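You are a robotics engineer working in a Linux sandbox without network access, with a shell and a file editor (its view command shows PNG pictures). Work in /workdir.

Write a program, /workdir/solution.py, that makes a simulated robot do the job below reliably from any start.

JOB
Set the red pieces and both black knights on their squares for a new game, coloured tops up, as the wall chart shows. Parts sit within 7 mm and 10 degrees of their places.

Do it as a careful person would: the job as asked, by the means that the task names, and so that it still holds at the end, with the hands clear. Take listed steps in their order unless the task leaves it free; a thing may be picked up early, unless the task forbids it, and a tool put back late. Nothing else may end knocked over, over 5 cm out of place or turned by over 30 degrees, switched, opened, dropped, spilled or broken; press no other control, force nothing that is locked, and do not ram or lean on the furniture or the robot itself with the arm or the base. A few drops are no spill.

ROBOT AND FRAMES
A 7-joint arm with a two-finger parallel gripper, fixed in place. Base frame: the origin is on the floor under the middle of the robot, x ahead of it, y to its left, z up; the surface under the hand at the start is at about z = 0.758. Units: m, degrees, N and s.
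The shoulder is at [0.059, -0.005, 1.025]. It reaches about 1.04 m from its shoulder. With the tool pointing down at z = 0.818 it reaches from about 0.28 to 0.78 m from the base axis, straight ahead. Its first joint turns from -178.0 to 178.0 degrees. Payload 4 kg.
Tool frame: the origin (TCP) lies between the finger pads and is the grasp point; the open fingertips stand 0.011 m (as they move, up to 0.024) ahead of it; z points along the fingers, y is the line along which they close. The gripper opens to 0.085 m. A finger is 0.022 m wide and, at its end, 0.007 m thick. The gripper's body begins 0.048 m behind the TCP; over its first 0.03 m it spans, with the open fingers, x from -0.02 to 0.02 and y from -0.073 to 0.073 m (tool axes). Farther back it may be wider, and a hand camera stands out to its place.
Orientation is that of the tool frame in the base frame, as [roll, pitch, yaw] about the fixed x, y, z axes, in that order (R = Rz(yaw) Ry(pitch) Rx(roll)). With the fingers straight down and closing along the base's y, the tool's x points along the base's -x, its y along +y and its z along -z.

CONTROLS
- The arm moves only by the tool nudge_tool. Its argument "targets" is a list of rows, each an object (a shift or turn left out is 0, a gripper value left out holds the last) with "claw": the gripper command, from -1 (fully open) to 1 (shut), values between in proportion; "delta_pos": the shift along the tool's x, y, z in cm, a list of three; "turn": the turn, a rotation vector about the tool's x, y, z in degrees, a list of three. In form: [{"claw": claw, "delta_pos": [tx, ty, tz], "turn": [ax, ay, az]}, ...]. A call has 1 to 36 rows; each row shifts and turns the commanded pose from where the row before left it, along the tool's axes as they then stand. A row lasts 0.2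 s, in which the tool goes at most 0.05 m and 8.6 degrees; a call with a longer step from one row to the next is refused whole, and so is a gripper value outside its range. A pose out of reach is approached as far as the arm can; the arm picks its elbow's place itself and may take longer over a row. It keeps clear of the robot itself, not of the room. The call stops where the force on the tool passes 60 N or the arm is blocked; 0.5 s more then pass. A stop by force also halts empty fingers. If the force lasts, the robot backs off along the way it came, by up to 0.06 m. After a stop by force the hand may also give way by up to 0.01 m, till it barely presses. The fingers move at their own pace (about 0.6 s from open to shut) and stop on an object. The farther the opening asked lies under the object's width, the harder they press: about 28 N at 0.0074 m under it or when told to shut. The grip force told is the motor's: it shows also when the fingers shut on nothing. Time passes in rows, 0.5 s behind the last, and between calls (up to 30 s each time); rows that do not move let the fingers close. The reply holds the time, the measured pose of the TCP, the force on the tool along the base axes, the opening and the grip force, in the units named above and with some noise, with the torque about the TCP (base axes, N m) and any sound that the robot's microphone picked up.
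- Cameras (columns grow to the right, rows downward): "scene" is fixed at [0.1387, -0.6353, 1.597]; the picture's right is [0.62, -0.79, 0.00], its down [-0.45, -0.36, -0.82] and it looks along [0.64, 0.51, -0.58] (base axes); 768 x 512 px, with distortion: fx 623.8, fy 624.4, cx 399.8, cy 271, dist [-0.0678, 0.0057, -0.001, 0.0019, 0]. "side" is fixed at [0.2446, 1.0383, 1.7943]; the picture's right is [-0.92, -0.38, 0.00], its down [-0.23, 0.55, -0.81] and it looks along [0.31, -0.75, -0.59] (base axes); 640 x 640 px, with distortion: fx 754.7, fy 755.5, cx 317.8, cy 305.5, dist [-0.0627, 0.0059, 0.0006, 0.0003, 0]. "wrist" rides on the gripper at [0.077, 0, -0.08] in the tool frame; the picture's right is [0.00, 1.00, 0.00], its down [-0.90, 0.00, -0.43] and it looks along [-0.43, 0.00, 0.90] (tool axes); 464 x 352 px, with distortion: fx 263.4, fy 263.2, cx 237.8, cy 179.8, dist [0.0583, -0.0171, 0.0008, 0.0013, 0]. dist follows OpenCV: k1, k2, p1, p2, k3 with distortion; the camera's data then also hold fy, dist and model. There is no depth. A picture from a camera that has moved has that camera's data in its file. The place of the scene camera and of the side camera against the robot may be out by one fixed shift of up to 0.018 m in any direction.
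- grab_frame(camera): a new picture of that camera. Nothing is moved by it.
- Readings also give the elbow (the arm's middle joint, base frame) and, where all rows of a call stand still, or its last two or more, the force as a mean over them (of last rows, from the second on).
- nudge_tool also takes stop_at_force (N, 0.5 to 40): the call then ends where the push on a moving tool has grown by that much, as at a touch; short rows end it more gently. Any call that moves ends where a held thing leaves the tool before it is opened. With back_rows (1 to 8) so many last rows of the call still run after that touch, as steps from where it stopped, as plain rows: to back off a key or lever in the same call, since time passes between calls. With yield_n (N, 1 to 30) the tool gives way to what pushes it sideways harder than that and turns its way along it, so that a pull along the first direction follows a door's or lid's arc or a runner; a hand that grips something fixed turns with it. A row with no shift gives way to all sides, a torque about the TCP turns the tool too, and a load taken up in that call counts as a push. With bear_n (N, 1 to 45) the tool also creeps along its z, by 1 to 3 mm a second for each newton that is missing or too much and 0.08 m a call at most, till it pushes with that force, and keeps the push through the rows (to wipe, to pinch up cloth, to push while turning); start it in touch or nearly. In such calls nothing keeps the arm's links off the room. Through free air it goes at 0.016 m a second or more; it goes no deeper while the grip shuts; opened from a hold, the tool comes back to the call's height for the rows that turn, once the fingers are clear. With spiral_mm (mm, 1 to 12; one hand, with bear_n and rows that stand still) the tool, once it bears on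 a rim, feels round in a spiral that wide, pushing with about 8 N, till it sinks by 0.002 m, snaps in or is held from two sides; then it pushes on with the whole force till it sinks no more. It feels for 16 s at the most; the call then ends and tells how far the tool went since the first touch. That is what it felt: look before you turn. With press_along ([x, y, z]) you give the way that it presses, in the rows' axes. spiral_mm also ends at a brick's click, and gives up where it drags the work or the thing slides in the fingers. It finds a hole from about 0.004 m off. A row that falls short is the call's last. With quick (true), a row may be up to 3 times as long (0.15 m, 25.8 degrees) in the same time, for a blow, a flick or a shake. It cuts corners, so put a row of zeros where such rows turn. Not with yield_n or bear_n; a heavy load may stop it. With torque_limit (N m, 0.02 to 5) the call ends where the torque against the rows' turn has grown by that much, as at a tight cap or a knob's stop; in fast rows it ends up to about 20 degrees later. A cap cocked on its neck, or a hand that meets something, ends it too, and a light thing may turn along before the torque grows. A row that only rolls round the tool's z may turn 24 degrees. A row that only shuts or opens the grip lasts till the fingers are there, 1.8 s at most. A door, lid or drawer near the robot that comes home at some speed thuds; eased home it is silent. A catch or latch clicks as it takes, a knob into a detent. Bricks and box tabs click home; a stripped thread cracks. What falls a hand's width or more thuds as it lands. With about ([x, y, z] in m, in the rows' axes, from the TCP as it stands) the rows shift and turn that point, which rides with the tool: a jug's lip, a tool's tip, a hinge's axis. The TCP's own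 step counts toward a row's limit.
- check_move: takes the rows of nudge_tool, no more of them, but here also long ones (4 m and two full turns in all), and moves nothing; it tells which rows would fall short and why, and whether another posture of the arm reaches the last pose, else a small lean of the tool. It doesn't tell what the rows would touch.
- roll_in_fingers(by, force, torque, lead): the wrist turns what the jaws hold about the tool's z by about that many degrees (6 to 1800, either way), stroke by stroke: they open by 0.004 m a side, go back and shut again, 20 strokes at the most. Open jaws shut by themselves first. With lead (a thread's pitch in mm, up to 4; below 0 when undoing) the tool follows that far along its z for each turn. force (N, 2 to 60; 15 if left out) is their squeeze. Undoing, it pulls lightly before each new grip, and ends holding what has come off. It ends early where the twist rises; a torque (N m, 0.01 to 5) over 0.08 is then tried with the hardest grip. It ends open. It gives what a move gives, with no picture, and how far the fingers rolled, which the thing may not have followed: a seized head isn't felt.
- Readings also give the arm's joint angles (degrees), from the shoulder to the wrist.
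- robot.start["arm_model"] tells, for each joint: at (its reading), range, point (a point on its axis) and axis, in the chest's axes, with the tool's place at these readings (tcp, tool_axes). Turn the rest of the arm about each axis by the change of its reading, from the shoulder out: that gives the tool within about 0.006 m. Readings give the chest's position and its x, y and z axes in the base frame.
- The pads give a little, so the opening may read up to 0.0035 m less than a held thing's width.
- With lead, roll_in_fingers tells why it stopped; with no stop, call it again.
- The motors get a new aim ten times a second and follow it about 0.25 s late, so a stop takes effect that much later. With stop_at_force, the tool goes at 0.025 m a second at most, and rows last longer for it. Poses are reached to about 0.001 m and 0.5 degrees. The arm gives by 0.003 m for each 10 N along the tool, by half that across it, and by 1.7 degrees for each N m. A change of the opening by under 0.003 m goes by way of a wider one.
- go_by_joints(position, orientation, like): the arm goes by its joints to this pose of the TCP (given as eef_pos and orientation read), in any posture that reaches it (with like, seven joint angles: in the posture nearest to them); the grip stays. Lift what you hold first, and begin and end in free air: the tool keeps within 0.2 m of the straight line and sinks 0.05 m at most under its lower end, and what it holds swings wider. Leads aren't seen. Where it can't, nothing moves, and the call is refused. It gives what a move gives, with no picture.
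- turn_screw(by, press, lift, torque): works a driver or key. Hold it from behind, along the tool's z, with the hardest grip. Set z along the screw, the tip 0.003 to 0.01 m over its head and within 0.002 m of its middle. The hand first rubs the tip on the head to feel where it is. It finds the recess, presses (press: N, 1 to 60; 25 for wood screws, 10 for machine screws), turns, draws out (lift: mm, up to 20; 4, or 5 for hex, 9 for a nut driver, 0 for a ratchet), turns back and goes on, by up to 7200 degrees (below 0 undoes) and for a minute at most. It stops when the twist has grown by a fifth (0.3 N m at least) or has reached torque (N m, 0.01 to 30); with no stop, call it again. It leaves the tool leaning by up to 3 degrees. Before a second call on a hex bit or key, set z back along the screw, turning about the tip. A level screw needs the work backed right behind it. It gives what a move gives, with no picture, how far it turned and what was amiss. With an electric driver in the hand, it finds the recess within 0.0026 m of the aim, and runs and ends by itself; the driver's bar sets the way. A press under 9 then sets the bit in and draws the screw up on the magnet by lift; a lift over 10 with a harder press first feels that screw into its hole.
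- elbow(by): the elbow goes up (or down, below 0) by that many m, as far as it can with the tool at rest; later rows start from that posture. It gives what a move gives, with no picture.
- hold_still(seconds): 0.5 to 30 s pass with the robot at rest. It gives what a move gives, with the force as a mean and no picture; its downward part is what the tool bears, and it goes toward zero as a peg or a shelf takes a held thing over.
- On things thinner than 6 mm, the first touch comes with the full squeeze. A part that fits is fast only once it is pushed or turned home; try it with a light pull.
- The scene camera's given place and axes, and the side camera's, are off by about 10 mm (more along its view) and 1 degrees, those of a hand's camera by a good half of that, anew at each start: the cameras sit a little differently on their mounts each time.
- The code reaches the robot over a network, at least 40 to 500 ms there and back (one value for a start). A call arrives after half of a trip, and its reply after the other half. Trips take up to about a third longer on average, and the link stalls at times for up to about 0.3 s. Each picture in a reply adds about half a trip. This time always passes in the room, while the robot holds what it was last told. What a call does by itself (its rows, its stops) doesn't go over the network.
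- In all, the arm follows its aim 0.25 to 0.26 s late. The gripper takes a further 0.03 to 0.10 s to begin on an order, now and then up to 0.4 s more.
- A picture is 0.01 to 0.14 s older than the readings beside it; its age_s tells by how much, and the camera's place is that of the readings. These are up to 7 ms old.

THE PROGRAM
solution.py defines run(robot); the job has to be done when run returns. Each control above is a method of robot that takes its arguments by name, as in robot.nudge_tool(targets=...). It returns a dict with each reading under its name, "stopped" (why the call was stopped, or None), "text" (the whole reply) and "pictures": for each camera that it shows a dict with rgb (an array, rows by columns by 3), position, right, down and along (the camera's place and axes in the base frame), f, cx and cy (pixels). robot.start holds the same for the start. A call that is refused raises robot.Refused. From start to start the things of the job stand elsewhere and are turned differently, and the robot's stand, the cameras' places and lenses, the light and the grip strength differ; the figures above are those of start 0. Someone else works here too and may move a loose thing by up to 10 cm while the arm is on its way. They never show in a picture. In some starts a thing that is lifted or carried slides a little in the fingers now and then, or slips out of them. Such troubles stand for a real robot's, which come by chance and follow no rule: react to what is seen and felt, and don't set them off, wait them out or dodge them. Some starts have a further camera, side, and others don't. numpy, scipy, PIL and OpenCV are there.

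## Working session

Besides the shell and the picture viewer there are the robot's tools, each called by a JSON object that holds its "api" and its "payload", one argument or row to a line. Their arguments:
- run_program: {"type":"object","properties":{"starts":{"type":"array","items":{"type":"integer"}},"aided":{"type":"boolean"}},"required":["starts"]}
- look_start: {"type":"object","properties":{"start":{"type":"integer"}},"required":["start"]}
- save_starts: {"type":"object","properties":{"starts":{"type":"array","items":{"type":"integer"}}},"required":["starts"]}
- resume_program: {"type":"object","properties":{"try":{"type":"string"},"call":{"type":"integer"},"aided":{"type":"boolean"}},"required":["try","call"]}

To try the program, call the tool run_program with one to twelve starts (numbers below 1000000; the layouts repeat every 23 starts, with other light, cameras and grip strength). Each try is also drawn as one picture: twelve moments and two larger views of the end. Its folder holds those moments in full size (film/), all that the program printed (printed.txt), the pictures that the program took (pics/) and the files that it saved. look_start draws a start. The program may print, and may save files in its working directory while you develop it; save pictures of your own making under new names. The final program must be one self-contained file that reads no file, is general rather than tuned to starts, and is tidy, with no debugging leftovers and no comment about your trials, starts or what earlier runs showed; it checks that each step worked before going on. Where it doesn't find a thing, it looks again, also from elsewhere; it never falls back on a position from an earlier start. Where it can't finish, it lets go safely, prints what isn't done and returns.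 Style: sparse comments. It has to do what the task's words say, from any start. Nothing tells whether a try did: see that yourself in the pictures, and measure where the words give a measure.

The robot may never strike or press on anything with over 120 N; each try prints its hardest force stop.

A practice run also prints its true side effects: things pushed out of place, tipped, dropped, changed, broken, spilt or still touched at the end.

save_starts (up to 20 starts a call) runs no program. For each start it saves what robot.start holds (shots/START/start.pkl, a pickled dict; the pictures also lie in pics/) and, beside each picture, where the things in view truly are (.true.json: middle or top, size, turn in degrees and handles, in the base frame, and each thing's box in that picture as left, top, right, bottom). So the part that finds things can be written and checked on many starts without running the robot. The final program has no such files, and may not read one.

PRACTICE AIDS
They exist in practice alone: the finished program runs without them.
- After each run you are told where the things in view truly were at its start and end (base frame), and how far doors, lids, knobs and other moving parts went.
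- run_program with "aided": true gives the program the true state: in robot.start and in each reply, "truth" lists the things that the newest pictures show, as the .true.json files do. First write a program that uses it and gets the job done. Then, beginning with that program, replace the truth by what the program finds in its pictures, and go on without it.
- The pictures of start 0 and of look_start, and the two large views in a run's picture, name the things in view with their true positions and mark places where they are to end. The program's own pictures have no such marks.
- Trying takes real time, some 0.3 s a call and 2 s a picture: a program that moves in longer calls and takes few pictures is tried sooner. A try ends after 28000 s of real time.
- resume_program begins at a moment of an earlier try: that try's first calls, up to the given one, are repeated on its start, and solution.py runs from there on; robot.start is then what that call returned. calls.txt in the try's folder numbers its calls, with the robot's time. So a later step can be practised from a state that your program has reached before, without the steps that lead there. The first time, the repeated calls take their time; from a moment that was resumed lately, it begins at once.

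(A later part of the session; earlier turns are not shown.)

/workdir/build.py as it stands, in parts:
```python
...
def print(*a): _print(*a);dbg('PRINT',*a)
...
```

View /workdir/v/a.png

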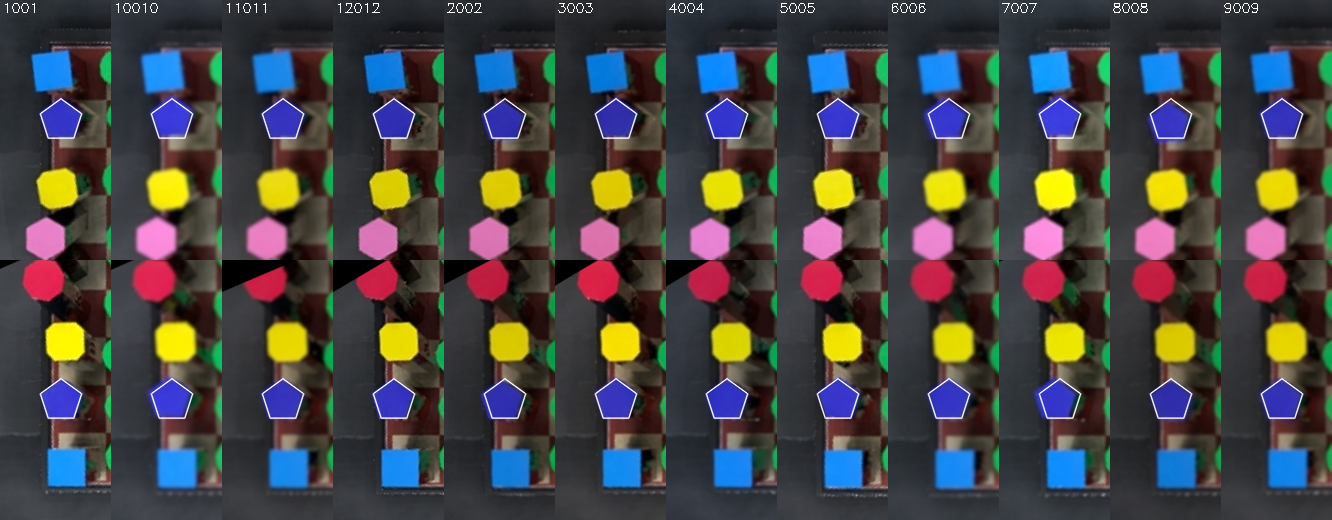

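{"api": "run_program", "payload": {
  "starts": [23000,25307,27608,29909,32210,34511,36818,39119,41420,43721,46022]
}}

```text
start 23000: the program ran to its end; ended at 672 s after 381 calls; force stops 0; side effects: none; picture: runs/026_start23000/film.png
truly, at the start (base frame, m): chess pawn middle [0.775, -0.13, 0.773], turned -83.0 degrees; chess pawn middle [0.584, 0.022, 0.773], turned -74.0 degrees; chess pawn middle [0.797, 0.014, 0.773], turned 114.0 degrees; chess pawn middle [0.55, -0.018, 0.773], turned 120.0 degrees; chess pawn middle [0.553, -0.094, 0.773], turned 131.0 degrees; chess pawn middle [0.739, -0.047, 0.773], turned -30.0 degrees; chess pawn middle [0.804, -0.035, 0.773], turned 175.0 degrees; chess pawn middle [0.593, -0.037, 0.773], turned -58.0 degrees; chess rook middle [0.698, -0.051, 0.775], turned -170.0 degrees; chess knight middle [0.643, -0.077, 0.778], turned -22.0 degrees; chess bishop middle [0.637, -0.143, 0.778], turned 134.0 degrees; chess queen middle [0.644, -0.006, 0.781], turned -160.0 degrees; chess king middle [0.694, -0.096, 0.783], turned -36.0 degrees; chess bishop middle [0.829, -0.135, 0.778], turned -123.0 degrees; chess knight middle [0.558, -0.153, 0.778], turned -135.0 degrees; chess rook middle [0.594, -0.111, 0.775], turned -93.0 degrees
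truly, at the end (base frame, m): chess pawn middle [0.742, 0.128, 0.793], turned -111.0 degrees; chess pawn middle [0.656, 0.128, 0.793], turned -127.0 degrees; chess pawn middle [0.77, 0.129, 0.793], turned 70.0 degrees; chess pawn middle [0.601, 0.131, 0.793], turned 76.0 degrees; chess pawn middle [0.63, 0.127, 0.793], turned 94.0 degrees; chess pawn middle [0.713, 0.128, 0.793], turned -4.0 degrees; chess pawn middle [0.797, 0.128, 0.793], turned 113.0 degrees; chess pawn middle [0.687, 0.127, 0.793], turned -41.0 degrees; chess rook middle [0.797, 0.101, 0.795], turned -180.0 degrees; chess knight middle [0.77, 0.101, 0.798], turned -18.0 degrees; chess bishop middle [0.657, 0.1, 0.798], turned -179.0 degrees; chess queen middle [0.713, 0.1, 0.801], turned -150.0 degrees; chess king middle [0.685, 0.101, 0.803], turned -44.0 degrees; chess bishop middle [0.742, 0.1, 0.798], turned -90.0 degrees; chess knight middle [0.631, 0.1, 0.798], turned -90.0 degrees; chess rook middle [0.602, 0.1, 0.795], turned -90.0 degrees
F8: stopped in row 19: the held thing left the tool; the commanded pose is now the measured one
G8: stopped in row 9: the held thing left the tool; the commanded pose is now the measured one
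All pieces stand on their squares.

start 25307: the program ran to its end; ended at 685 s after 353 calls; force stops 0; side effects: none; picture: runs/026_start25307/film.png
truly, at the start (base frame, m): chess pawn middle [0.665, -0.16, 0.773], turned 132.0 degrees; chess pawn middle [0.528, -0.06, 0.773], turned 16.0 degrees; chess pawn middle [0.748, -0.077, 0.773], turned 38.0 degrees; chess pawn middle [0.752, -0.129, 0.773], turned -4.0 degrees; chess pawn middle [0.536, -0.004, 0.773], turned 13.0 degrees; chess pawn middle [0.818, -0.05, 0.773], turned -13.0 degrees; chess pawn middle [0.7, -0.114, 0.773], turned 38.0 degrees; chess pawn middle [0.703, -0.034, 0.773], turned -18.0 degrees; chess rook middle [0.733, 0.013, 0.775], turned -66.0 degrees; chess knight middle [0.646, -0.04, 0.778], turned 104.0 degrees; chess bishop middle [0.601, -0.152, 0.778], turned 57.0 degrees; chess queen middle [0.657, 0.004, 0.781], turned 171.0 degrees; chess king middle [0.592, -0.013, 0.783], turned -142.0 degrees; chess bishop middle [0.532, -0.103, 0.778], turned -146.0 degrees; chess knight middle [0.787, -0.011, 0.778], turned -60.0 degrees; chess rook middle [0.593, -0.067, 0.775], turned -143.0 degrees
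truly, at the end (base frame, m): chess pawn middle [0.659, 0.128, 0.793], turned 94.0 degrees; chess pawn middle [0.603, 0.131, 0.793], turned 20.0 degrees; chess pawn middle [0.743, 0.129, 0.793], turned -5.0 degrees; chess pawn middle [0.77, 0.129, 0.793], turned -43.0 degrees; chess pawn middle [0.63, 0.129, 0.793], turned -29.0 degrees; chess pawn middle [0.798, 0.127, 0.793], turned -93.0 degrees; chess pawn middle [0.713, 0.128, 0.793], turned 69.0 degrees; chess pawn middle [0.686, 0.128, 0.793], turned -6.0 degrees; chess rook middle [0.798, 0.1, 0.795], turned -90.0 degrees; chess knight middle [0.629, 0.099, 0.798], turned 127.0 degrees; chess bishop middle [0.742, 0.1, 0.798], turned 90.0 degrees; chess queen middle [0.715, 0.1, 0.801], turned -150.0 degrees; chess king middle [0.686, 0.101, 0.803], turned -135.0 degrees; chess bishop middle [0.66, 0.1, 0.798], turned -90.0 degrees; chess knight middle [0.77, 0.1, 0.798], turned -18.0 degrees; chess rook middle [0.601, 0.1, 0.795], turned 180.0 degrees
All pieces stand on their squares.

start 27608: the program ran to its end; ended at 623 s after 344 calls; force stops 0; side effects: none; picture: runs/026_start27608/film.png
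truly, at the start (base frame, m): chess pawn middle [0.621, 0.02, 0.773], turned 11.0 degrees; chess pawn middle [0.665, -0.032, 0.773], turned -116.0 degrees; chess pawn middle [0.617, -0.073, 0.773], turned -133.0 degrees; chess pawn middle [0.62, -0.024, 0.773], turned -78.0 degrees; chess pawn middle [0.553, -0.028, 0.773], turned 170.0 degrees; chess pawn middle [0.72, -0.011, 0.773], turned -171.0 degrees; chess pawn middle [0.684, 0.087, 0.773], turned -106.0 degrees; chess pawn middle [0.563, -0.065, 0.773], turned -178.0 degrees; chess rook middle [0.822, 0.045, 0.775], turned -120.0 degrees; chess knight middle [0.624, 0.118, 0.778], turned 75.0 degrees; chess bishop middle [0.635, 0.077, 0.778], turned 8.0 degrees; chess queen middle [0.687, 0.042, 0.781], turned -23.0 degrees; chess king middle [0.56, 0.1, 0.783], turned 13.0 degrees; chess bishop middle [0.745, 0.045, 0.778], turned -175.0 degrees; chess knight middle [0.524, 0.024, 0.778], turned 41.0 degrees; chess rook middle [0.766, 0.002, 0.775], turned -95.0 degrees
truly, at the end (base frame, m): chess pawn middle [0.686, 0.228, 0.793], turned 18.0 degrees; chess pawn middle [0.742, 0.23, 0.793], turned -159.0 degrees; chess pawn middle [0.714, 0.229, 0.793], turned -105.0 degrees; chess pawn middle [0.658, 0.229, 0.793], turned -120.0 degrees; chess pawn middle [0.602, 0.23, 0.793], turned 133.0 degrees; chess pawn middle [0.798, 0.231, 0.793], turned -75.0 degrees; chess pawn middle [0.769, 0.23, 0.793], turned -147.0 degrees; chess pawn middle [0.63, 0.23, 0.793], turned 100.0 degrees; chess rook middle [0.799, 0.201, 0.795], turned -90.0 degrees; chess knight middle [0.769, 0.199, 0.798], turned 126.0 degrees; chess bishop middle [0.659, 0.2, 0.798], turned 0.0 degrees; chess queen middle [0.714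, 0.2, 0.801], turned 31.0 degrees; chess king middle [0.686, 0.2, 0.803], turned 1.0 degrees; chess bishop middle [0.742, 0.2, 0.798], turned -179.0 degrees; chess knight middle [0.63, 0.2, 0.798], turned 54.0 degrees; chess rook middle [0.601, 0.2, 0.795], turned -90.0 degrees
All pieces stand on their squares.

start 29909: the program ran to its end; ended at 695 s after 339 calls; force stops 0; side effects: none; picture: runs/026_start29909/film.png
truly, at the start (base frame, m): chess pawn middle [0.779, -0.04, 0.773], turned -28.0 degrees; chess pawn middle [0.564, -0.131, 0.773], turned -122.0 degrees; chess pawn middle [0.604, -0.027, 0.773], turned 91.0 degrees; chess pawn middle [0.717, -0.154, 0.773], turned -29.0 degrees; chess pawn middle [0.821, 0.037, 0.773], turned 177.0 degrees; chess pawn middle [0.706, -0.075, 0.773], turned 107.0 degrees; chess pawn middle [0.819, -0.017, 0.773], turned 171.0 degrees; chess pawn middle [0.682, 0.009, 0.773], turned -80.0 degrees; chess rook middle [0.556, -0.017, 0.775], turned 38.0 degrees; chess knight middle [0.65, -0.154, 0.778], turned -175.0 degrees; chess bishop middle [0.654, -0.106, 0.778], turned -101.0 degrees; chess queen middle [0.551, -0.06, 0.781], turned -70.0 degrees; chess king middle [0.752, 0.017, 0.783], turned -78.0 degrees; chess bishop middle [0.6, -0.069, 0.778], turned -75.0 degrees; chess knight middle [0.715, 0.011, 0.778], turned 97.0 degrees; chess rook middle [0.746, -0.092, 0.775], turned -89.0 degrees
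truly, at the end (base frame, m): chess pawn middle [0.74, 0.129, 0.793], turned -85.0 degrees; chess pawn middle [0.602, 0.131, 0.793], turned -161.0 degrees; chess pawn middle [0.63, 0.128, 0.793], turned 46.0 degrees; chess pawn middle [0.714, 0.128, 0.793], turned -1.0 degrees; chess pawn middle [0.796, 0.129, 0.793], turned 117.0 degrees; chess pawn middle [0.685, 0.128, 0.793], turned 128.0 degrees; chess pawn middle [0.769, 0.128, 0.793], turned 121.0 degrees; chess pawn middle [0.658, 0.128, 0.793], turned -121.0 degrees; chess rook middle [0.602, 0.099, 0.795], turned 0.0 degrees; chess knight middle [0.63, 0.1, 0.798], turned -161.0 degrees; chess bishop middle [0.741, 0.101, 0.798], turned -89.0 degrees; chess queen middle [0.714, 0.101, 0.801], turned -29.0 degrees; chess king middle [0.685, 0.1, 0.803], turned -90.0 degrees; chess bishop middle [0.658, 0.1, 0.798], turned -90.0 degrees; chess knight middle [0.768, 0.1, 0.798], turned 125.0 degrees; chess rook middle [0.797, 0.101, 0.795], turned -90.0 degrees
All pieces stand on their squares.

start 32210: the program ran to its end; ended at 583 s after 351 calls; force stops 0; side effects: none; picture: runs/026_start32210/film.png
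truly, at the start (base frame, m): chess pawn middle [0.625, 0.013, 0.773], turned 141.0 degrees; chess pawn middle [0.715, -0.155, 0.773], turned 33.0 degrees; chess pawn middle [0.752, -0.096, 0.773], turned 6.0 degrees; chess pawn middle [0.667, 0.022, 0.773], turned 74.0 degrees; chess pawn middle [0.801, -0.071, 0.773], turned -24.0 degrees; chess pawn middle [0.674, -0.027, 0.773], turned -80.0 degrees; chess pawn middle [0.754, 0.005, 0.773], turned -12.0 degrees; chess pawn middle [0.741, -0.052, 0.773], turned -2.0 degrees; chess rook middle [0.699, -0.073, 0.775], turned -1.0 degrees; chess knight middle [0.607, -0.125, 0.778], turned -2.0 degrees; chess bishop middle [0.547, -0.129, 0.778], turned -4.0 degrees; chess queen middle [0.665, -0.153, 0.781], turned 61.0 degrees; chess king middle [0.71, 0.021, 0.783], turned -179.0 degrees; chess bishop middle [0.65, -0.101, 0.778], turned 1.0 degrees; chess knight middle [0.567, -0.172, 0.778], turned 60.0 degrees; chess rook middle [0.559, -0.052, 0.775], turned 42.0 degrees
truly, at the end (base frame, m): chess pawn middle [0.6, 0.129, 0.793], turned 109.0 degrees; chess pawn middle [0.686, 0.128, 0.793], turned 61.0 degrees; chess pawn middle [0.77, 0.128, 0.793], turned -40.0 degrees; chess pawn middle [0.631, 0.129, 0.793], turned 36.0 degrees; chess pawn middle [0.797, 0.13, 0.793], turned -60.0 degrees; chess pawn middle [0.658, 0.128, 0.793], turned -118.0 degrees; chess pawn middle [0.743, 0.127, 0.793], turned -62.0 degrees; chess pawn middle [0.714, 0.128, 0.793], turned 15.0 degrees; chess rook middle [0.797, 0.1, 0.795], turned 0.0 degrees; chess knight middle [0.769, 0.101, 0.798], turned 54.0 degrees; chess bishop middle [0.657, 0.101, 0.798], turned -2.0 degrees; chess queen middle [0.715, 0.1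, 0.801], turned 90.0 degrees; chess king middle [0.686, 0.1, 0.803], turned 180.0 degrees; chess bishop middle [0.742, 0.099, 0.798], turned 0.0 degrees; chess knight middle [0.628, 0.099, 0.798], turned 125.0 degrees; chess rook middle [0.602, 0.101, 0.795], turned 90.0 degrees
All pieces stand on their squares.

start 34511: the program ran to its end; ended at 672 s after 358 calls; force stops 0; side effects: none; picture: runs/026_start34511/film.png
truly, at the start (base frame, m): chess pawn middle [0.562, -0.054, 0.773], turned -67.0 degrees; chess pawn middle [0.718, -0.2, 0.773], turned 126.0 degrees; chess pawn middle [0.615, -0.209, 0.773], turned -18.0 degrees; chess pawn middle [0.828, -0.11, 0.773], turned -108.0 degrees; chess pawn middle [0.657, -0.087, 0.773], turned 70.0 degrees; chess pawn middle [0.701, -0.073, 0.773], turned 134.0 degrees; chess pawn middle [0.6, -0.077, 0.773], turned -87.0 degrees; chess pawn middle [0.639, -0.036, 0.773], turned -84.0 degrees; chess rook middle [0.56, -0.114, 0.775], turned -41.0 degrees; chess knight middle [0.787, -0.089, 0.778], turned 168.0 degrees; chess bishop middle [0.825, -0.152, 0.778], turned 162.0 degrees; chess queen middle [0.645, -0.129, 0.781], turned -13.0 degrees; chess king middle [0.711, -0.01, 0.783], turned -16.0 degrees; chess bishop middle [0.805, -0.047, 0.778], turned 93.0 degrees; chess knight middle [0.553, -0.167, 0.778], turned 39.0 degrees; chess rook middle [0.659, -0.207, 0.775], turned 54.0 degrees
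truly, at the end (base frame, m): chess pawn middle [0.601, 0.08, 0.793], turned -111.0 degrees; chess pawn middle [0.77, 0.077, 0.793], turned 98.0 degrees; chess pawn middle [0.686, 0.077, 0.793], turned -2.0 degrees; chess pawn middle [0.798, 0.078, 0.793], turned -136.0 degrees; chess pawn middle [0.713, 0.077, 0.793], turned 82.0 degrees; chess pawn middle [0.742, 0.078, 0.793], turned 89.0 degrees; chess pawn middle [0.63, 0.078, 0.793], turned -122.0 degrees; chess pawn middle [0.657, 0.078, 0.793], turned -123.0 degrees; chess rook middle [0.601, 0.049, 0.795], turned 0.0 degrees; chess knight middle [0.771, 0.048, 0.798], turned -162.0 degrees; chess bishop middle [0.743, 0.05, 0.798], turned -180.0 degrees; chess queen middle [0.714, 0.05, 0.801], turned -30.0 degrees; chess king middle [0.686, 0.05, 0.803], turned 0.0 degrees; chess bishop middle [0.658, 0.049, 0.798], turned 89.0 degrees; chess knight middle [0.628, 0.05, 0.798], turned 54.0 degrees; chess rook middle [0.798, 0.05, 0.795], turned 91.0 degrees
All pieces stand on their squares.

start 36818: the program ran to its end; ended at 756 s after 371 calls; force stops 0; side effects: none; picture: runs/026_start36818/film.png
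truly, at the start (base frame, m): chess pawn middle [0.734, -0.053, 0.773], turned -78.0 degrees; chess pawn middle [0.641, -0.101, 0.773], turned 121.0 degrees; chess pawn middle [0.722, -0.17, 0.773], turned -115.0 degrees; chess pawn middle [0.724, -0.102, 0.773], turned -73.0 degrees; chess pawn middle [0.612, -0.143, 0.773], turned 171.0 degrees; chess pawn middle [0.562, -0.031, 0.773], turned -1.0 degrees; chess pawn middle [0.667, -0.015, 0.773], turned -151.0 degrees; chess pawn middle [0.721, -0.012, 0.773], turned -114.0 degrees; chess rook middle [0.668, -0.055, 0.775], turned 17.0 degrees; chess knight middle [0.784, -0.076, 0.778], turned -99.0 degrees; chess bishop middle [0.622, -0.027, 0.778], turned -160.0 degrees; chess queen middle [0.78, -0.17, 0.781], turned 70.0 degrees; chess king middle [0.608, 0.023, 0.783], turned 165.0 degrees; chess bishop middle [0.814, 0.018, 0.778], turned -14.0 degrees; chess knight middle [0.57, -0.143, 0.778], turned -37.0 degrees; chess rook middle [0.563, -0.078, 0.775], turned -126.0 degrees
truly, at the end (base frame, m): chess pawn middle [0.769, 0.129, 0.793], turned -151.0 degrees; chess pawn middle [0.658, 0.127, 0.793], turned 90.0 degrees; chess pawn middle [0.799, 0.128, 0.793], turned 166.0 degrees; chess pawn middle [0.742, 0.127, 0.793], turned -106.0 degrees; chess pawn middle [0.631, 0.128, 0.793], turned 141.0 degrees; chess pawn middle [0.603, 0.13, 0.793], turned -45.0 degrees; chess pawn middle [0.685, 0.128, 0.793], turned -131.0 degrees; chess pawn middle [0.712, 0.128, 0.793], turned -106.0 degrees; chess rook middle [0.799, 0.101, 0.795], turned 90.0 degrees; chess knight middle [0.771, 0.1, 0.798], turned -91.0 degrees; chess bishop middle [0.659, 0.1, 0.798], turned 180.0 degrees; chess queen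 middle [0.714, 0.1, 0.801], turned 91.0 degrees; chess king middle [0.686, 0.101, 0.803], turned -180.0 degrees; chess bishop middle [0.743, 0.1, 0.798], turned 0.0 degrees; chess knight middle [0.632, 0.102, 0.798], turned -18.0 degrees; chess rook middle [0.602, 0.099, 0.795], turned -90.0 degrees
All pieces stand on their squares.

start 39119: the program ran to its end; ended at 590 s after 354 calls; force stops 0; side effects: none; picture: runs/026_start39119/film.png
truly, at the start (base frame, m): chess pawn middle [0.713, -0.098, 0.773], turned 85.0 degrees; chess pawn middle [0.633, -0.083, 0.773], turned -176.0 degrees; chess pawn middle [0.771, 0.017, 0.773], turned 33.0 degrees; chess pawn middle [0.576, 0.014, 0.773], turned -4.0 degrees; chess pawn middle [0.6, -0.027, 0.773], turned 148.0 degrees; chess pawn middle [0.833, 0.002, 0.773], turned 167.0 degrees; chess pawn middle [0.676, -0.066, 0.773], turned -107.0 degrees; chess pawn middle [0.637, 0.066, 0.773], turned -62.0 degrees; chess rook middle [0.739, 0.07, 0.775], turned -4.0 degrees; chess knight middle [0.547, -0.104, 0.778], turned -54.0 degrees; chess bishop middle [0.816, 0.069, 0.778], turned -174.0 degrees; chess queen middle [0.814, -0.047, 0.781], turned -43.0 degrees; chess king middle [0.549, -0.048, 0.783], turned -51.0 degrees; chess bishop middle [0.708, 0.008, 0.778], turned -102.0 degrees; chess knight middle [0.541, 0.064, 0.778], turned 96.0 degrees; chess rook middle [0.641, 0.024, 0.775], turned 171.0 degrees
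truly, at the end (base frame, m): chess pawn middle [0.741, 0.178, 0.793], turned 54.0 degrees; chess pawn middle [0.658, 0.178, 0.793], turned 152.0 degrees; chess pawn middle [0.769, 0.181, 0.793], turned -10.0 degrees; chess pawn middle [0.602, 0.18, 0.793], turned -49.0 degrees; chess pawn middle [0.63, 0.177, 0.793], turned 118.0 degrees; chess pawn middle [0.798, 0.182, 0.793], turned 153.0 degrees; chess pawn middle [0.714, 0.179, 0.793], turned -90.0 degrees; chess pawn middle [0.685, 0.178, 0.793], turned -111.0 degrees; chess rook middle [0.798, 0.15, 0.795], turned 0.0 degrees; chess knight middle [0.771, 0.153, 0.798], turned -18.0 degrees; chess bishop middle [0.743, 0.151, 0.798], turned -180.0 degrees; chess queen middle [0.713, 0.152, 0.801], turned -30.0 degrees; chess king middle [0.686, 0.15, 0.803], turned -45.0 degrees; chess bishop middle [0.658, 0.151, 0.798], turned -90.0 degrees; chess knight middle [0.63, 0.15, 0.798], turned 126.0 degrees; chess rook middle [0.601, 0.151, 0.795], turned -180.0 degrees
All pieces stand on their squares.

start 41420: the program ran to its end; ended at 809 s after 458 calls; force stops 0; side effects: none; picture: runs/026_start41420/film.png
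truly, at the start (base frame, m): chess pawn middle [0.524, -0.029, 0.773], turned 31.0 degrees; chess pawn middle [0.657, -0.112, 0.773], turned -1.0 degrees; chess pawn middle [0.814, -0.171, 0.773], turned -42.0 degrees; chess pawn middle [0.747, -0.114, 0.773], turned 15.0 degrees; chess pawn middle [0.793, -0.117, 0.773], turned 66.0 degrees; chess pawn middle [0.677, -0.035, 0.773], turned 125.0 degrees; chess pawn middle [0.563, -0.034, 0.773], turned -87.0 degrees; chess pawn middle [0.781, -0.038, 0.773], turned -66.0 degrees; chess rook middle [0.736, -0.053, 0.775], turned 54.0 degrees; chess knight middle [0.592, -0.213, 0.778], turned 165.0 degrees; chess bishop middle [0.591, -0.15, 0.778], turned 66.0 degrees; chess queen middle [0.693, -0.165, 0.781], turned -169.0 degrees; chess king middle [0.559, -0.102, 0.783], turned -46.0 degrees; chess bishop middle [0.628, -0.042, 0.778], turned 138.0 degrees; chess knight middle [0.546, -0.147, 0.778], turned 39.0 degrees; chess rook middle [0.538, -0.205, 0.775], turned 136.0 degrees
truly, at the end (base frame, m): chess pawn middle [0.602, 0.08, 0.793], turned -11.0 degrees; chess pawn middle [0.687, 0.079, 0.793], turned 16.0 degrees; chess pawn middle [0.798, 0.078, 0.793], turned -79.0 degrees; chess pawn middle [0.714, 0.078, 0.793], turned 105.0 degrees; chess pawn middle [0.77, 0.078, 0.793], turned 22.0 degrees; chess pawn middle [0.657, 0.078, 0.793], turned 77.0 degrees; chess pawn middle [0.63, 0.078, 0.793], turned -118.0 degrees; chess pawn middle [0.742, 0.077, 0.793], turned -113.0 degrees; chess rook middle [0.798, 0.05, 0.795], turned 89.0 degrees; chess knight middle [0.77, 0.049, 0.798], turned -162.0 degrees; chess bishop middle [0.657, 0.05, 0.798], turned 90.0 degrees; chess queen middle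 [0.713, 0.051, 0.801], turned -150.0 degrees; chess king middle [0.686, 0.051, 0.803], turned -45.0 degrees; chess bishop middle [0.742, 0.051, 0.798], turned -179.0 degrees; chess knight middle [0.629, 0.051, 0.798], turned 54.0 degrees; chess rook middle [0.602, 0.05, 0.795], turned -180.0 degrees
D7: stopped in row 18: the held thing left the tool; the commanded pose is now the measured one
fallen pawn: stopped in row 19: the held thing left the tool; the commanded pose is now the measured one
fallen pawn: the pawn is no longer where it was
D7: the pawn is no longer where it was
All pieces stand on their squares.

start 43721: the program ran to its end; ended at 611 s after 345 calls; force stops 0; side effects: none; picture: runs/026_start43721/film.png
truly, at the start (base frame, m): chess pawn middle [0.711, -0.172, 0.773], turned -55.0 degrees; chess pawn middle [0.625, 0.019, 0.773], turned 153.0 degrees; chess pawn middle [0.683, -0.09, 0.773], turned -108.0 degrees; chess pawn middle [0.614, -0.107, 0.773], turned -39.0 degrees; chess pawn middle [0.789, -0.045, 0.773], turned -93.0 degrees; chess pawn middle [0.731, -0.103, 0.773], turned -171.0 degrees; chess pawn middle [0.772, -0.101, 0.773], turned -42.0 degrees; chess pawn middle [0.549, -0.023, 0.773], turned -146.0 degrees; chess rook middle [0.75, -0.014, 0.775], turned 127.0 degrees; chess knight middle [0.666, 0.005, 0.778], turned -86.0 degrees; chess bishop middle [0.704, -0.035, 0.778], turned 37.0 degrees; chess queen middle [0.609, -0.163, 0.781], turned -18.0 degrees; chess king middle [0.555, -0.063, 0.783], turned 86.0 degrees; chess bishop middle [0.835, -0.02, 0.778], turned -33.0 degrees; chess knight middle [0.591, -0.022, 0.778], turned -40.0 degrees; chess rook middle [0.833, -0.07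, 0.775], turned 103.0 degrees
truly, at the end (base frame, m): chess pawn middle [0.714, 0.128, 0.793], turned -19.0 degrees; chess pawn middle [0.659, 0.129, 0.793], turned 100.0 degrees; chess pawn middle [0.685, 0.128, 0.793], turned -93.0 degrees; chess pawn middle [0.63, 0.129, 0.793], turned -107.0 degrees; chess pawn middle [0.799, 0.13, 0.793], turned -126.0 degrees; chess pawn middle [0.742, 0.13, 0.793], turned 153.0 degrees; chess pawn middle [0.769, 0.129, 0.793], turned -74.0 degrees; chess pawn middle [0.602, 0.131, 0.793], turned 176.0 degrees; chess rook middle [0.601, 0.1, 0.795], turned 90.0 degrees; chess knight middle [0.772, 0.1, 0.798], turned -90.0 degrees; chess bishop middle [0.658, 0.099, 0.798], turned 0.0 degrees; chess queen middle [0.715, 0.1, 0.801], turned 31.0 degrees; chess king middle [0.685, 0.1, 0.803], turned 90.0 degrees; chess bishop middle [0.742, 0.1, 0.798], turned 0.0 degrees; chess knight middle [0.63, 0.101, 0.798], turned -18.0 degrees; chess rook middle [0.797, 0.1, 0.795], turned 90.0 degrees
All pieces stand on their squares.

start 46022: the program ran to its end; ended at 674 s after 396 calls; force stops 0; side effects: none; picture: runs/026_start46022/film.png
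truly, at the start (base frame, m): chess pawn middle [0.603, -0.075, 0.773], turned 167.0 degrees; chess pawn middle [0.722, -0.14, 0.773], turned 170.0 degrees; chess pawn middle [0.536, -0.13, 0.773], turned 68.0 degrees; chess pawn middle [0.533, -0.056, 0.773], turned -24.0 degrees; chess pawn middle [0.675, -0.145, 0.773], turned -88.0 degrees; chess pawn middle [0.781, 0.013, 0.773], turned -54.0 degrees; chess pawn middle [0.636, -0.152, 0.773], turned -74.0 degrees; chess pawn middle [0.642, -0.042, 0.773], turned 77.0 degrees; chess rook middle [0.834, -0.02, 0.775], turned 53.0 degrees; chess knight middle [0.782, -0.126, 0.778], turned 49.0 degrees; chess bishop middle [0.595, -0.167, 0.778], turned -169.0 degrees; chess queen middle [0.707, -0.053, 0.781], turned 150.0 degrees; chess king middle [0.548, 0.019, 0.783], turned 37.0 degrees; chess bishop middle [0.665, 0.017, 0.778], turned -103.0 degrees; chess knight middle [0.654, -0.098, 0.778], turned -160.0 degrees; chess rook middle [0.706, 0.023, 0.775], turned 160.0 degrees
truly, at the end (base frame, m): chess pawn middle [0.657, 0.128, 0.793], turned 122.0 degrees; chess pawn middle [0.769, 0.128, 0.793], turned 140.0 degrees; chess pawn middle [0.63, 0.127, 0.793], turned 46.0 degrees; chess pawn middle [0.602, 0.13, 0.793], turned -60.0 degrees; chess pawn middle [0.743, 0.128, 0.793], turned -132.0 degrees; chess pawn middle [0.799, 0.129, 0.793], turned -119.0 degrees; chess pawn middle [0.714, 0.128, 0.793], turned -40.0 degrees; chess pawn middle [0.685, 0.128, 0.793], turned 104.0 degrees; chess rook middle [0.798, 0.1, 0.795], turned 90.0 degrees; chess knight middle [0.769, 0.101, 0.798], turned 54.0 degrees; chess bishop middle [0.658, 0.1, 0.798], turned -180.0 degrees; chess queen middle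 [0.713, 0.099, 0.801], turned -150.0 degrees; chess king middle [0.685, 0.101, 0.803], turned 45.0 degrees; chess bishop middle [0.743, 0.101, 0.798], turned -90.0 degrees; chess knight middle [0.629, 0.1, 0.798], turned -162.0 degrees; chess rook middle [0.601, 0.098, 0.795], turned -180.0 degrees
G7: the pawn is no longer where it was
All pieces stand on their squares.
```

```bash
cd /workdir; python3 t24.py runs/026_start*; cmp solution.py runs/026_start41420/solution.py && echo same; grep -c "left the tool" runs/02[56]_start*/printed.txt | grep -v ":0"; grep -h "no longer" runs/02[56]_start*/printed.txt; ls runs/026_start41420/pics | grep -c png; sed -n 1,5p runs/026_start41420/calls.txt | cut -c1-200
```

```text
runs/026_start23000 [699.4 200.1 776.5]  B1 0.5 mm +0.1 deg (scale 1.01 cover 1.00) G1 1.2 mm +0.0 deg (scale 1.02 cover 1.00)
runs/026_start25307 [701.1 200.1 776.9]  B1 1.2 mm -0.7 deg (scale 1.02 cover 1.00) G1 1.0 mm -0.4 deg (scale 1.03 cover 1.00)
runs/026_start27608 [700.6 300.  776.5]  B1 1.0 mm +0.0 deg (scale 1.02 cover 1.00) G1 1.5 mm +0.7 deg (scale 1.03 cover 1.00)
runs/026_start29909 [699.9 200.3 777.1]  B1 0.9 mm -0.1 deg (scale 1.01 cover 1.00) G1 1.4 mm +1.1 deg (scale 1.03 cover 1.00)
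runs/026_start32210 [699.4 199.7 776.9]  B1 0.4 mm +3.4 deg (scale 1.02 cover 1.00) G1 0.8 mm +0.4 deg (scale 1.02 cover 1.00)
runs/026_start34511 [699.8 149.1 776.8]  B1 0.7 mm +3.3 deg (scale 1.01 cover 1.00) G1 0.2 mm -1.6 deg (scale 1.01 cover 1.00)
runs/026_start36818 [700.  200.8 776.7]  B1 0.7 mm +3.8 deg (scale 1.02 cover 1.00) G1 1.6 mm -0.1 deg (scale 1.01 cover 1.00)
runs/026_start39119 [699.3 250.5 776.9]  B1 2.1 mm +0.6 deg (scale 1.02 cover 1.00) G1 0.7 mm -0.0 deg (scale 1.03 cover 1.00)
runs/026_start41420 [699.3 150.4 777.2]  B1 2.5 mm +0.1 deg (scale 1.02 cover 1.00) G1 0.7 mm -1.1 deg (scale 1.02 cover 1.00)
runs/026_start43721 [700.6 199.9 776.5]  B1 0.5 mm -0.4 deg (scale 1.02 cover 1.00) G1 1.4 mm -1.3 deg (scale 1.03 cover 1.00)
runs/026_start46022 [699.6 200.  776.9]  B1 1.4 mm +2.4 deg (scale 1.02 cover 1.00) G1 0.5 mm -0.8 deg (scale 1.03 cover 1.00)
same
runs/025_start1001/printed.txt:2
runs/025_start4004/printed.txt:1
runs/026_start23000/printed.txt:2
runs/026_start41420/printed.txt:2
A8: the rook is no longer where it was
D7: the pawn is no longer where it was
fallen pawn: the pawn is no longer where it was
D7: the pawn is no longer where it was
G7: the pawn is no longer where it was
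148
1 7.6 s go_by_joints
2 10.6 s nudge_tool
3 10.7 s grab_frame
4 12.9 s nudge_tool
5 13.0 s grab_frame
```

View /workdir/v/a.png

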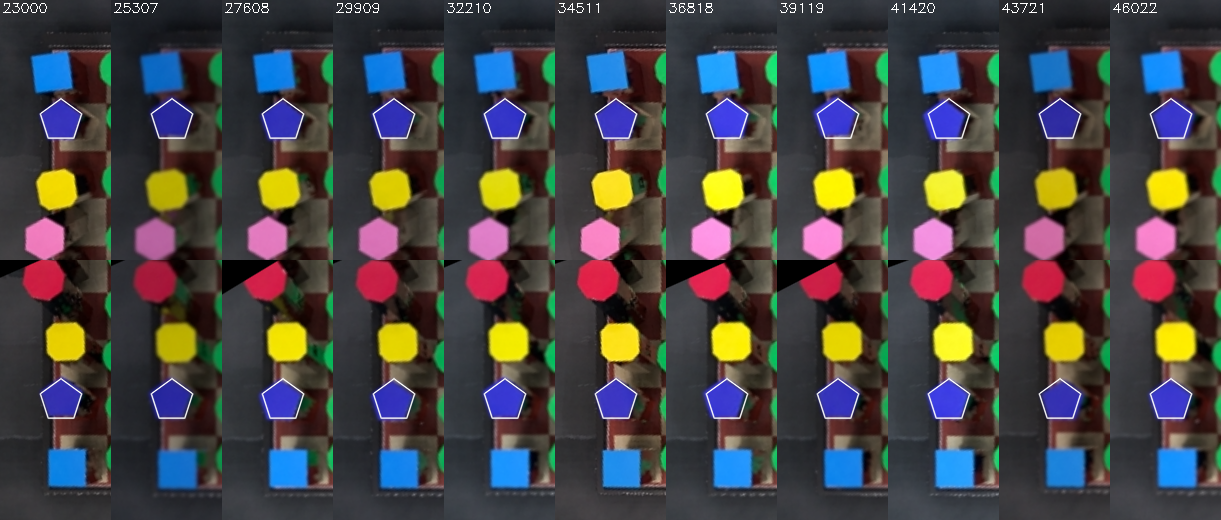

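View /workdir/runs/026_start41420/film.png

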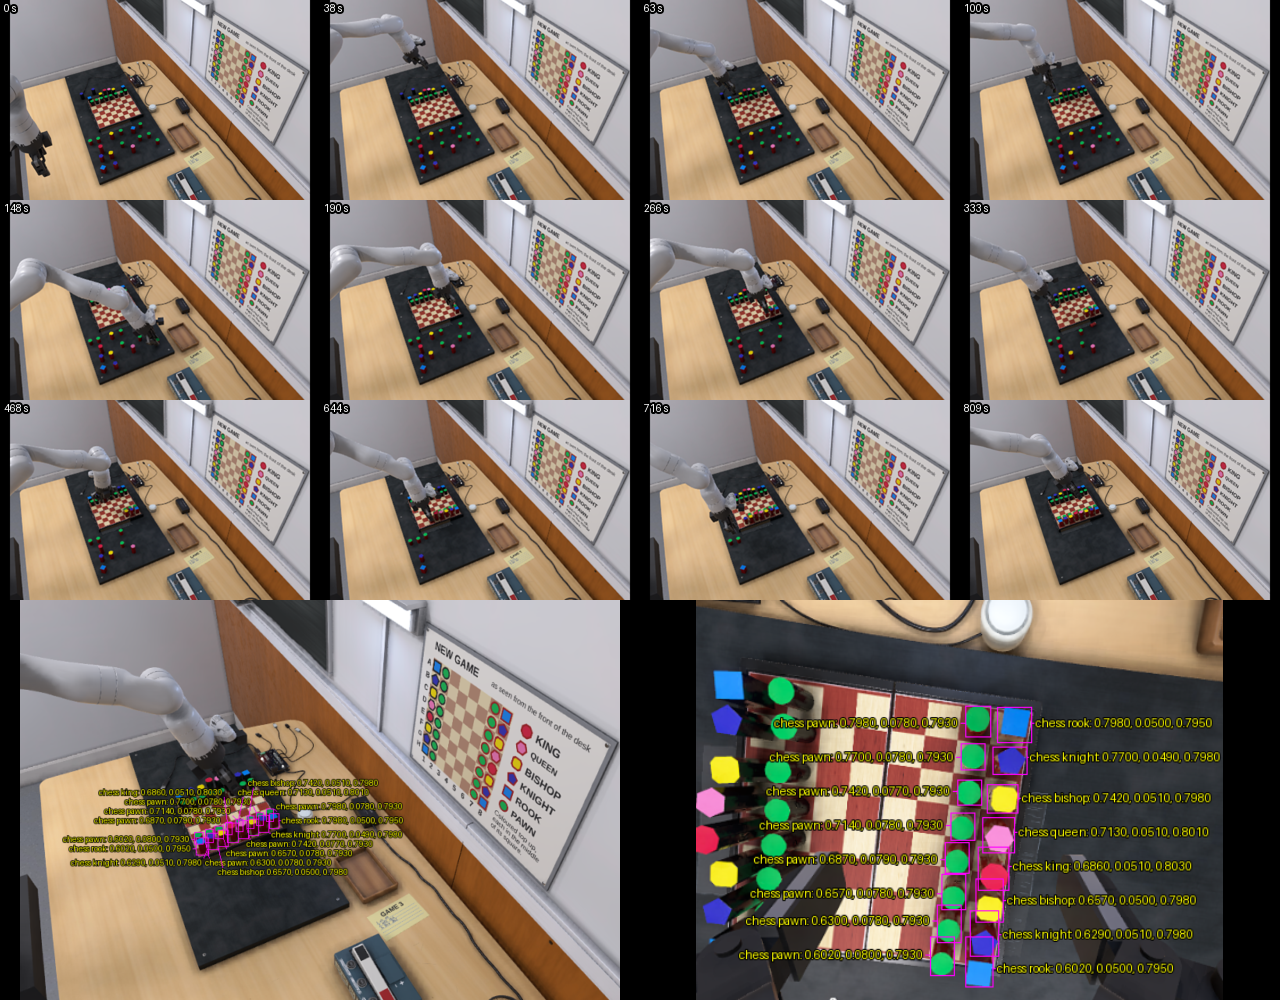

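```bash
cd /workdir && python3 - <<'E'
import glob,cv2,numpy as np
d='runs/026_start41420'
F=sorted(glob.glob(d+'/pics/*_wrist.png'),key=lambda f:int(f.split('/')[-1].split('_')[0]))[1:]
T=[l.split()[1] for l in open(d+'/calls.txt') if 'grab_frame' in l]
print(len(F),len(T))
sel=[(f,t) for f,t in zip(F,T) if 310<float(t)<540]
ims=[]
for f,t in sel[:48]:
    im=cv2.resize(cv2.imread(f),(232,176),interpolation=cv2.INTER_AREA);cv2.putText(im,f.split('/')[-1][:3]+' '+t,(2,12),0,0.45,(255,255,255));ims.append(im)
print(len(sel))
while len(ims)%8: ims.append(np.zeros_like(ims[0]))
cv2.imwrite('v/a.png',np.vstack([np.hstack(ims[i:i+8]) for i in range(0,len(ims),8)]))
E
```

```text
145 145
38
```

View /workdir/v/a.png

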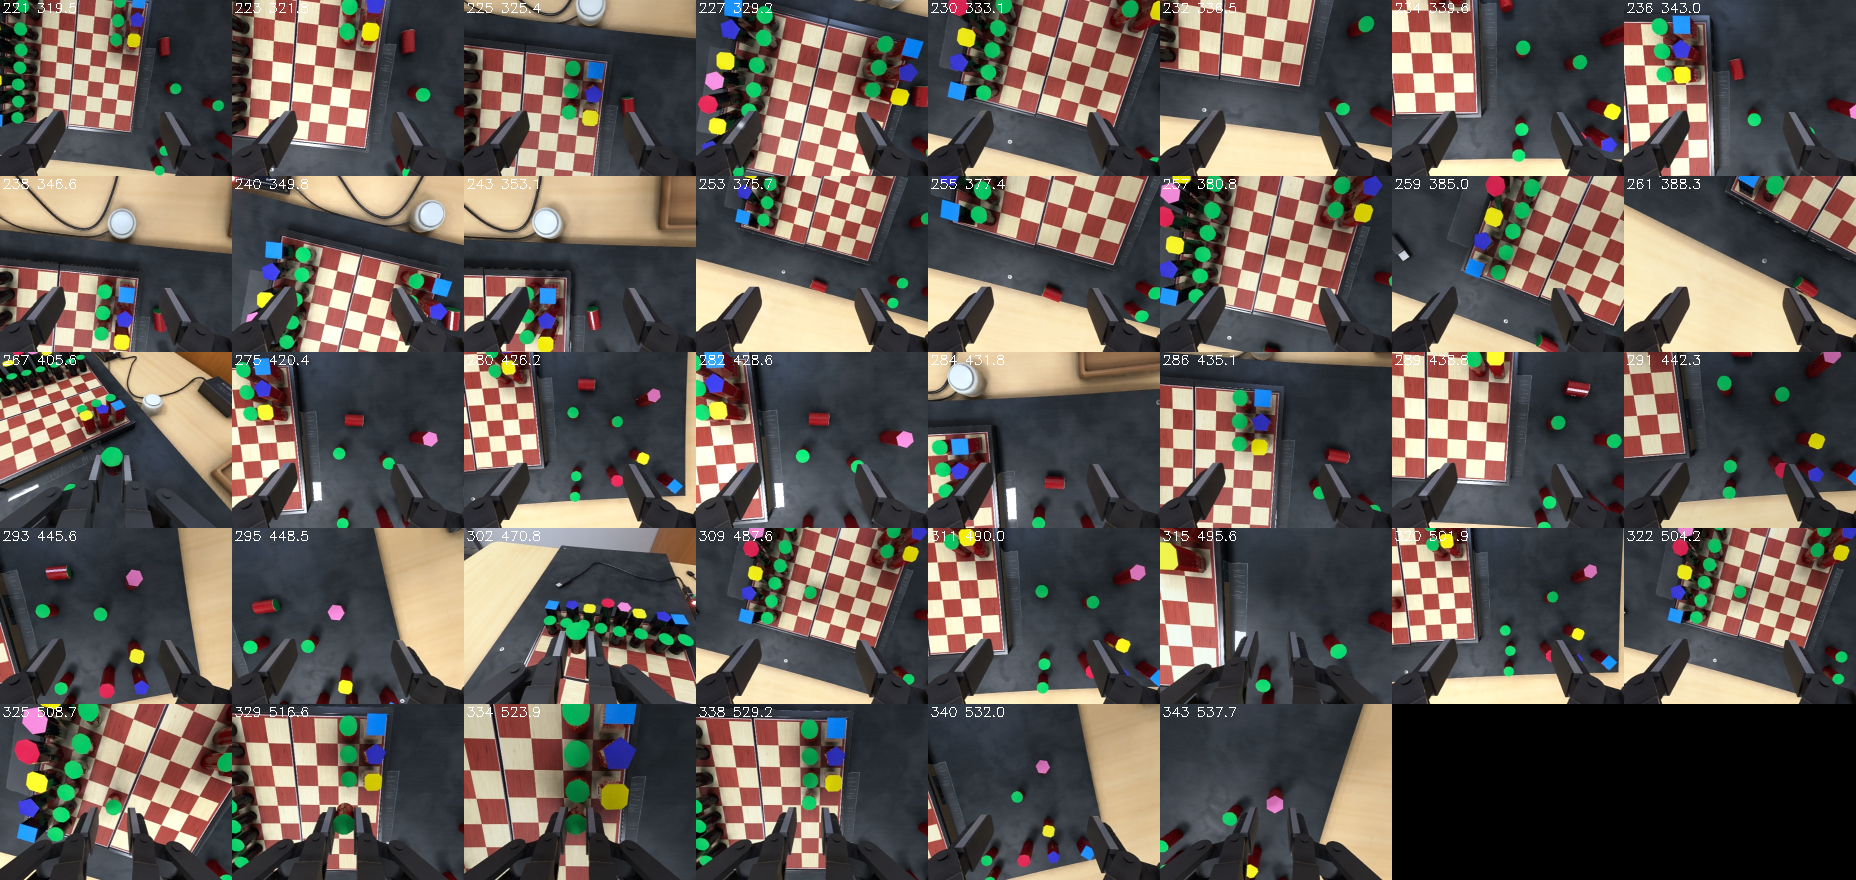

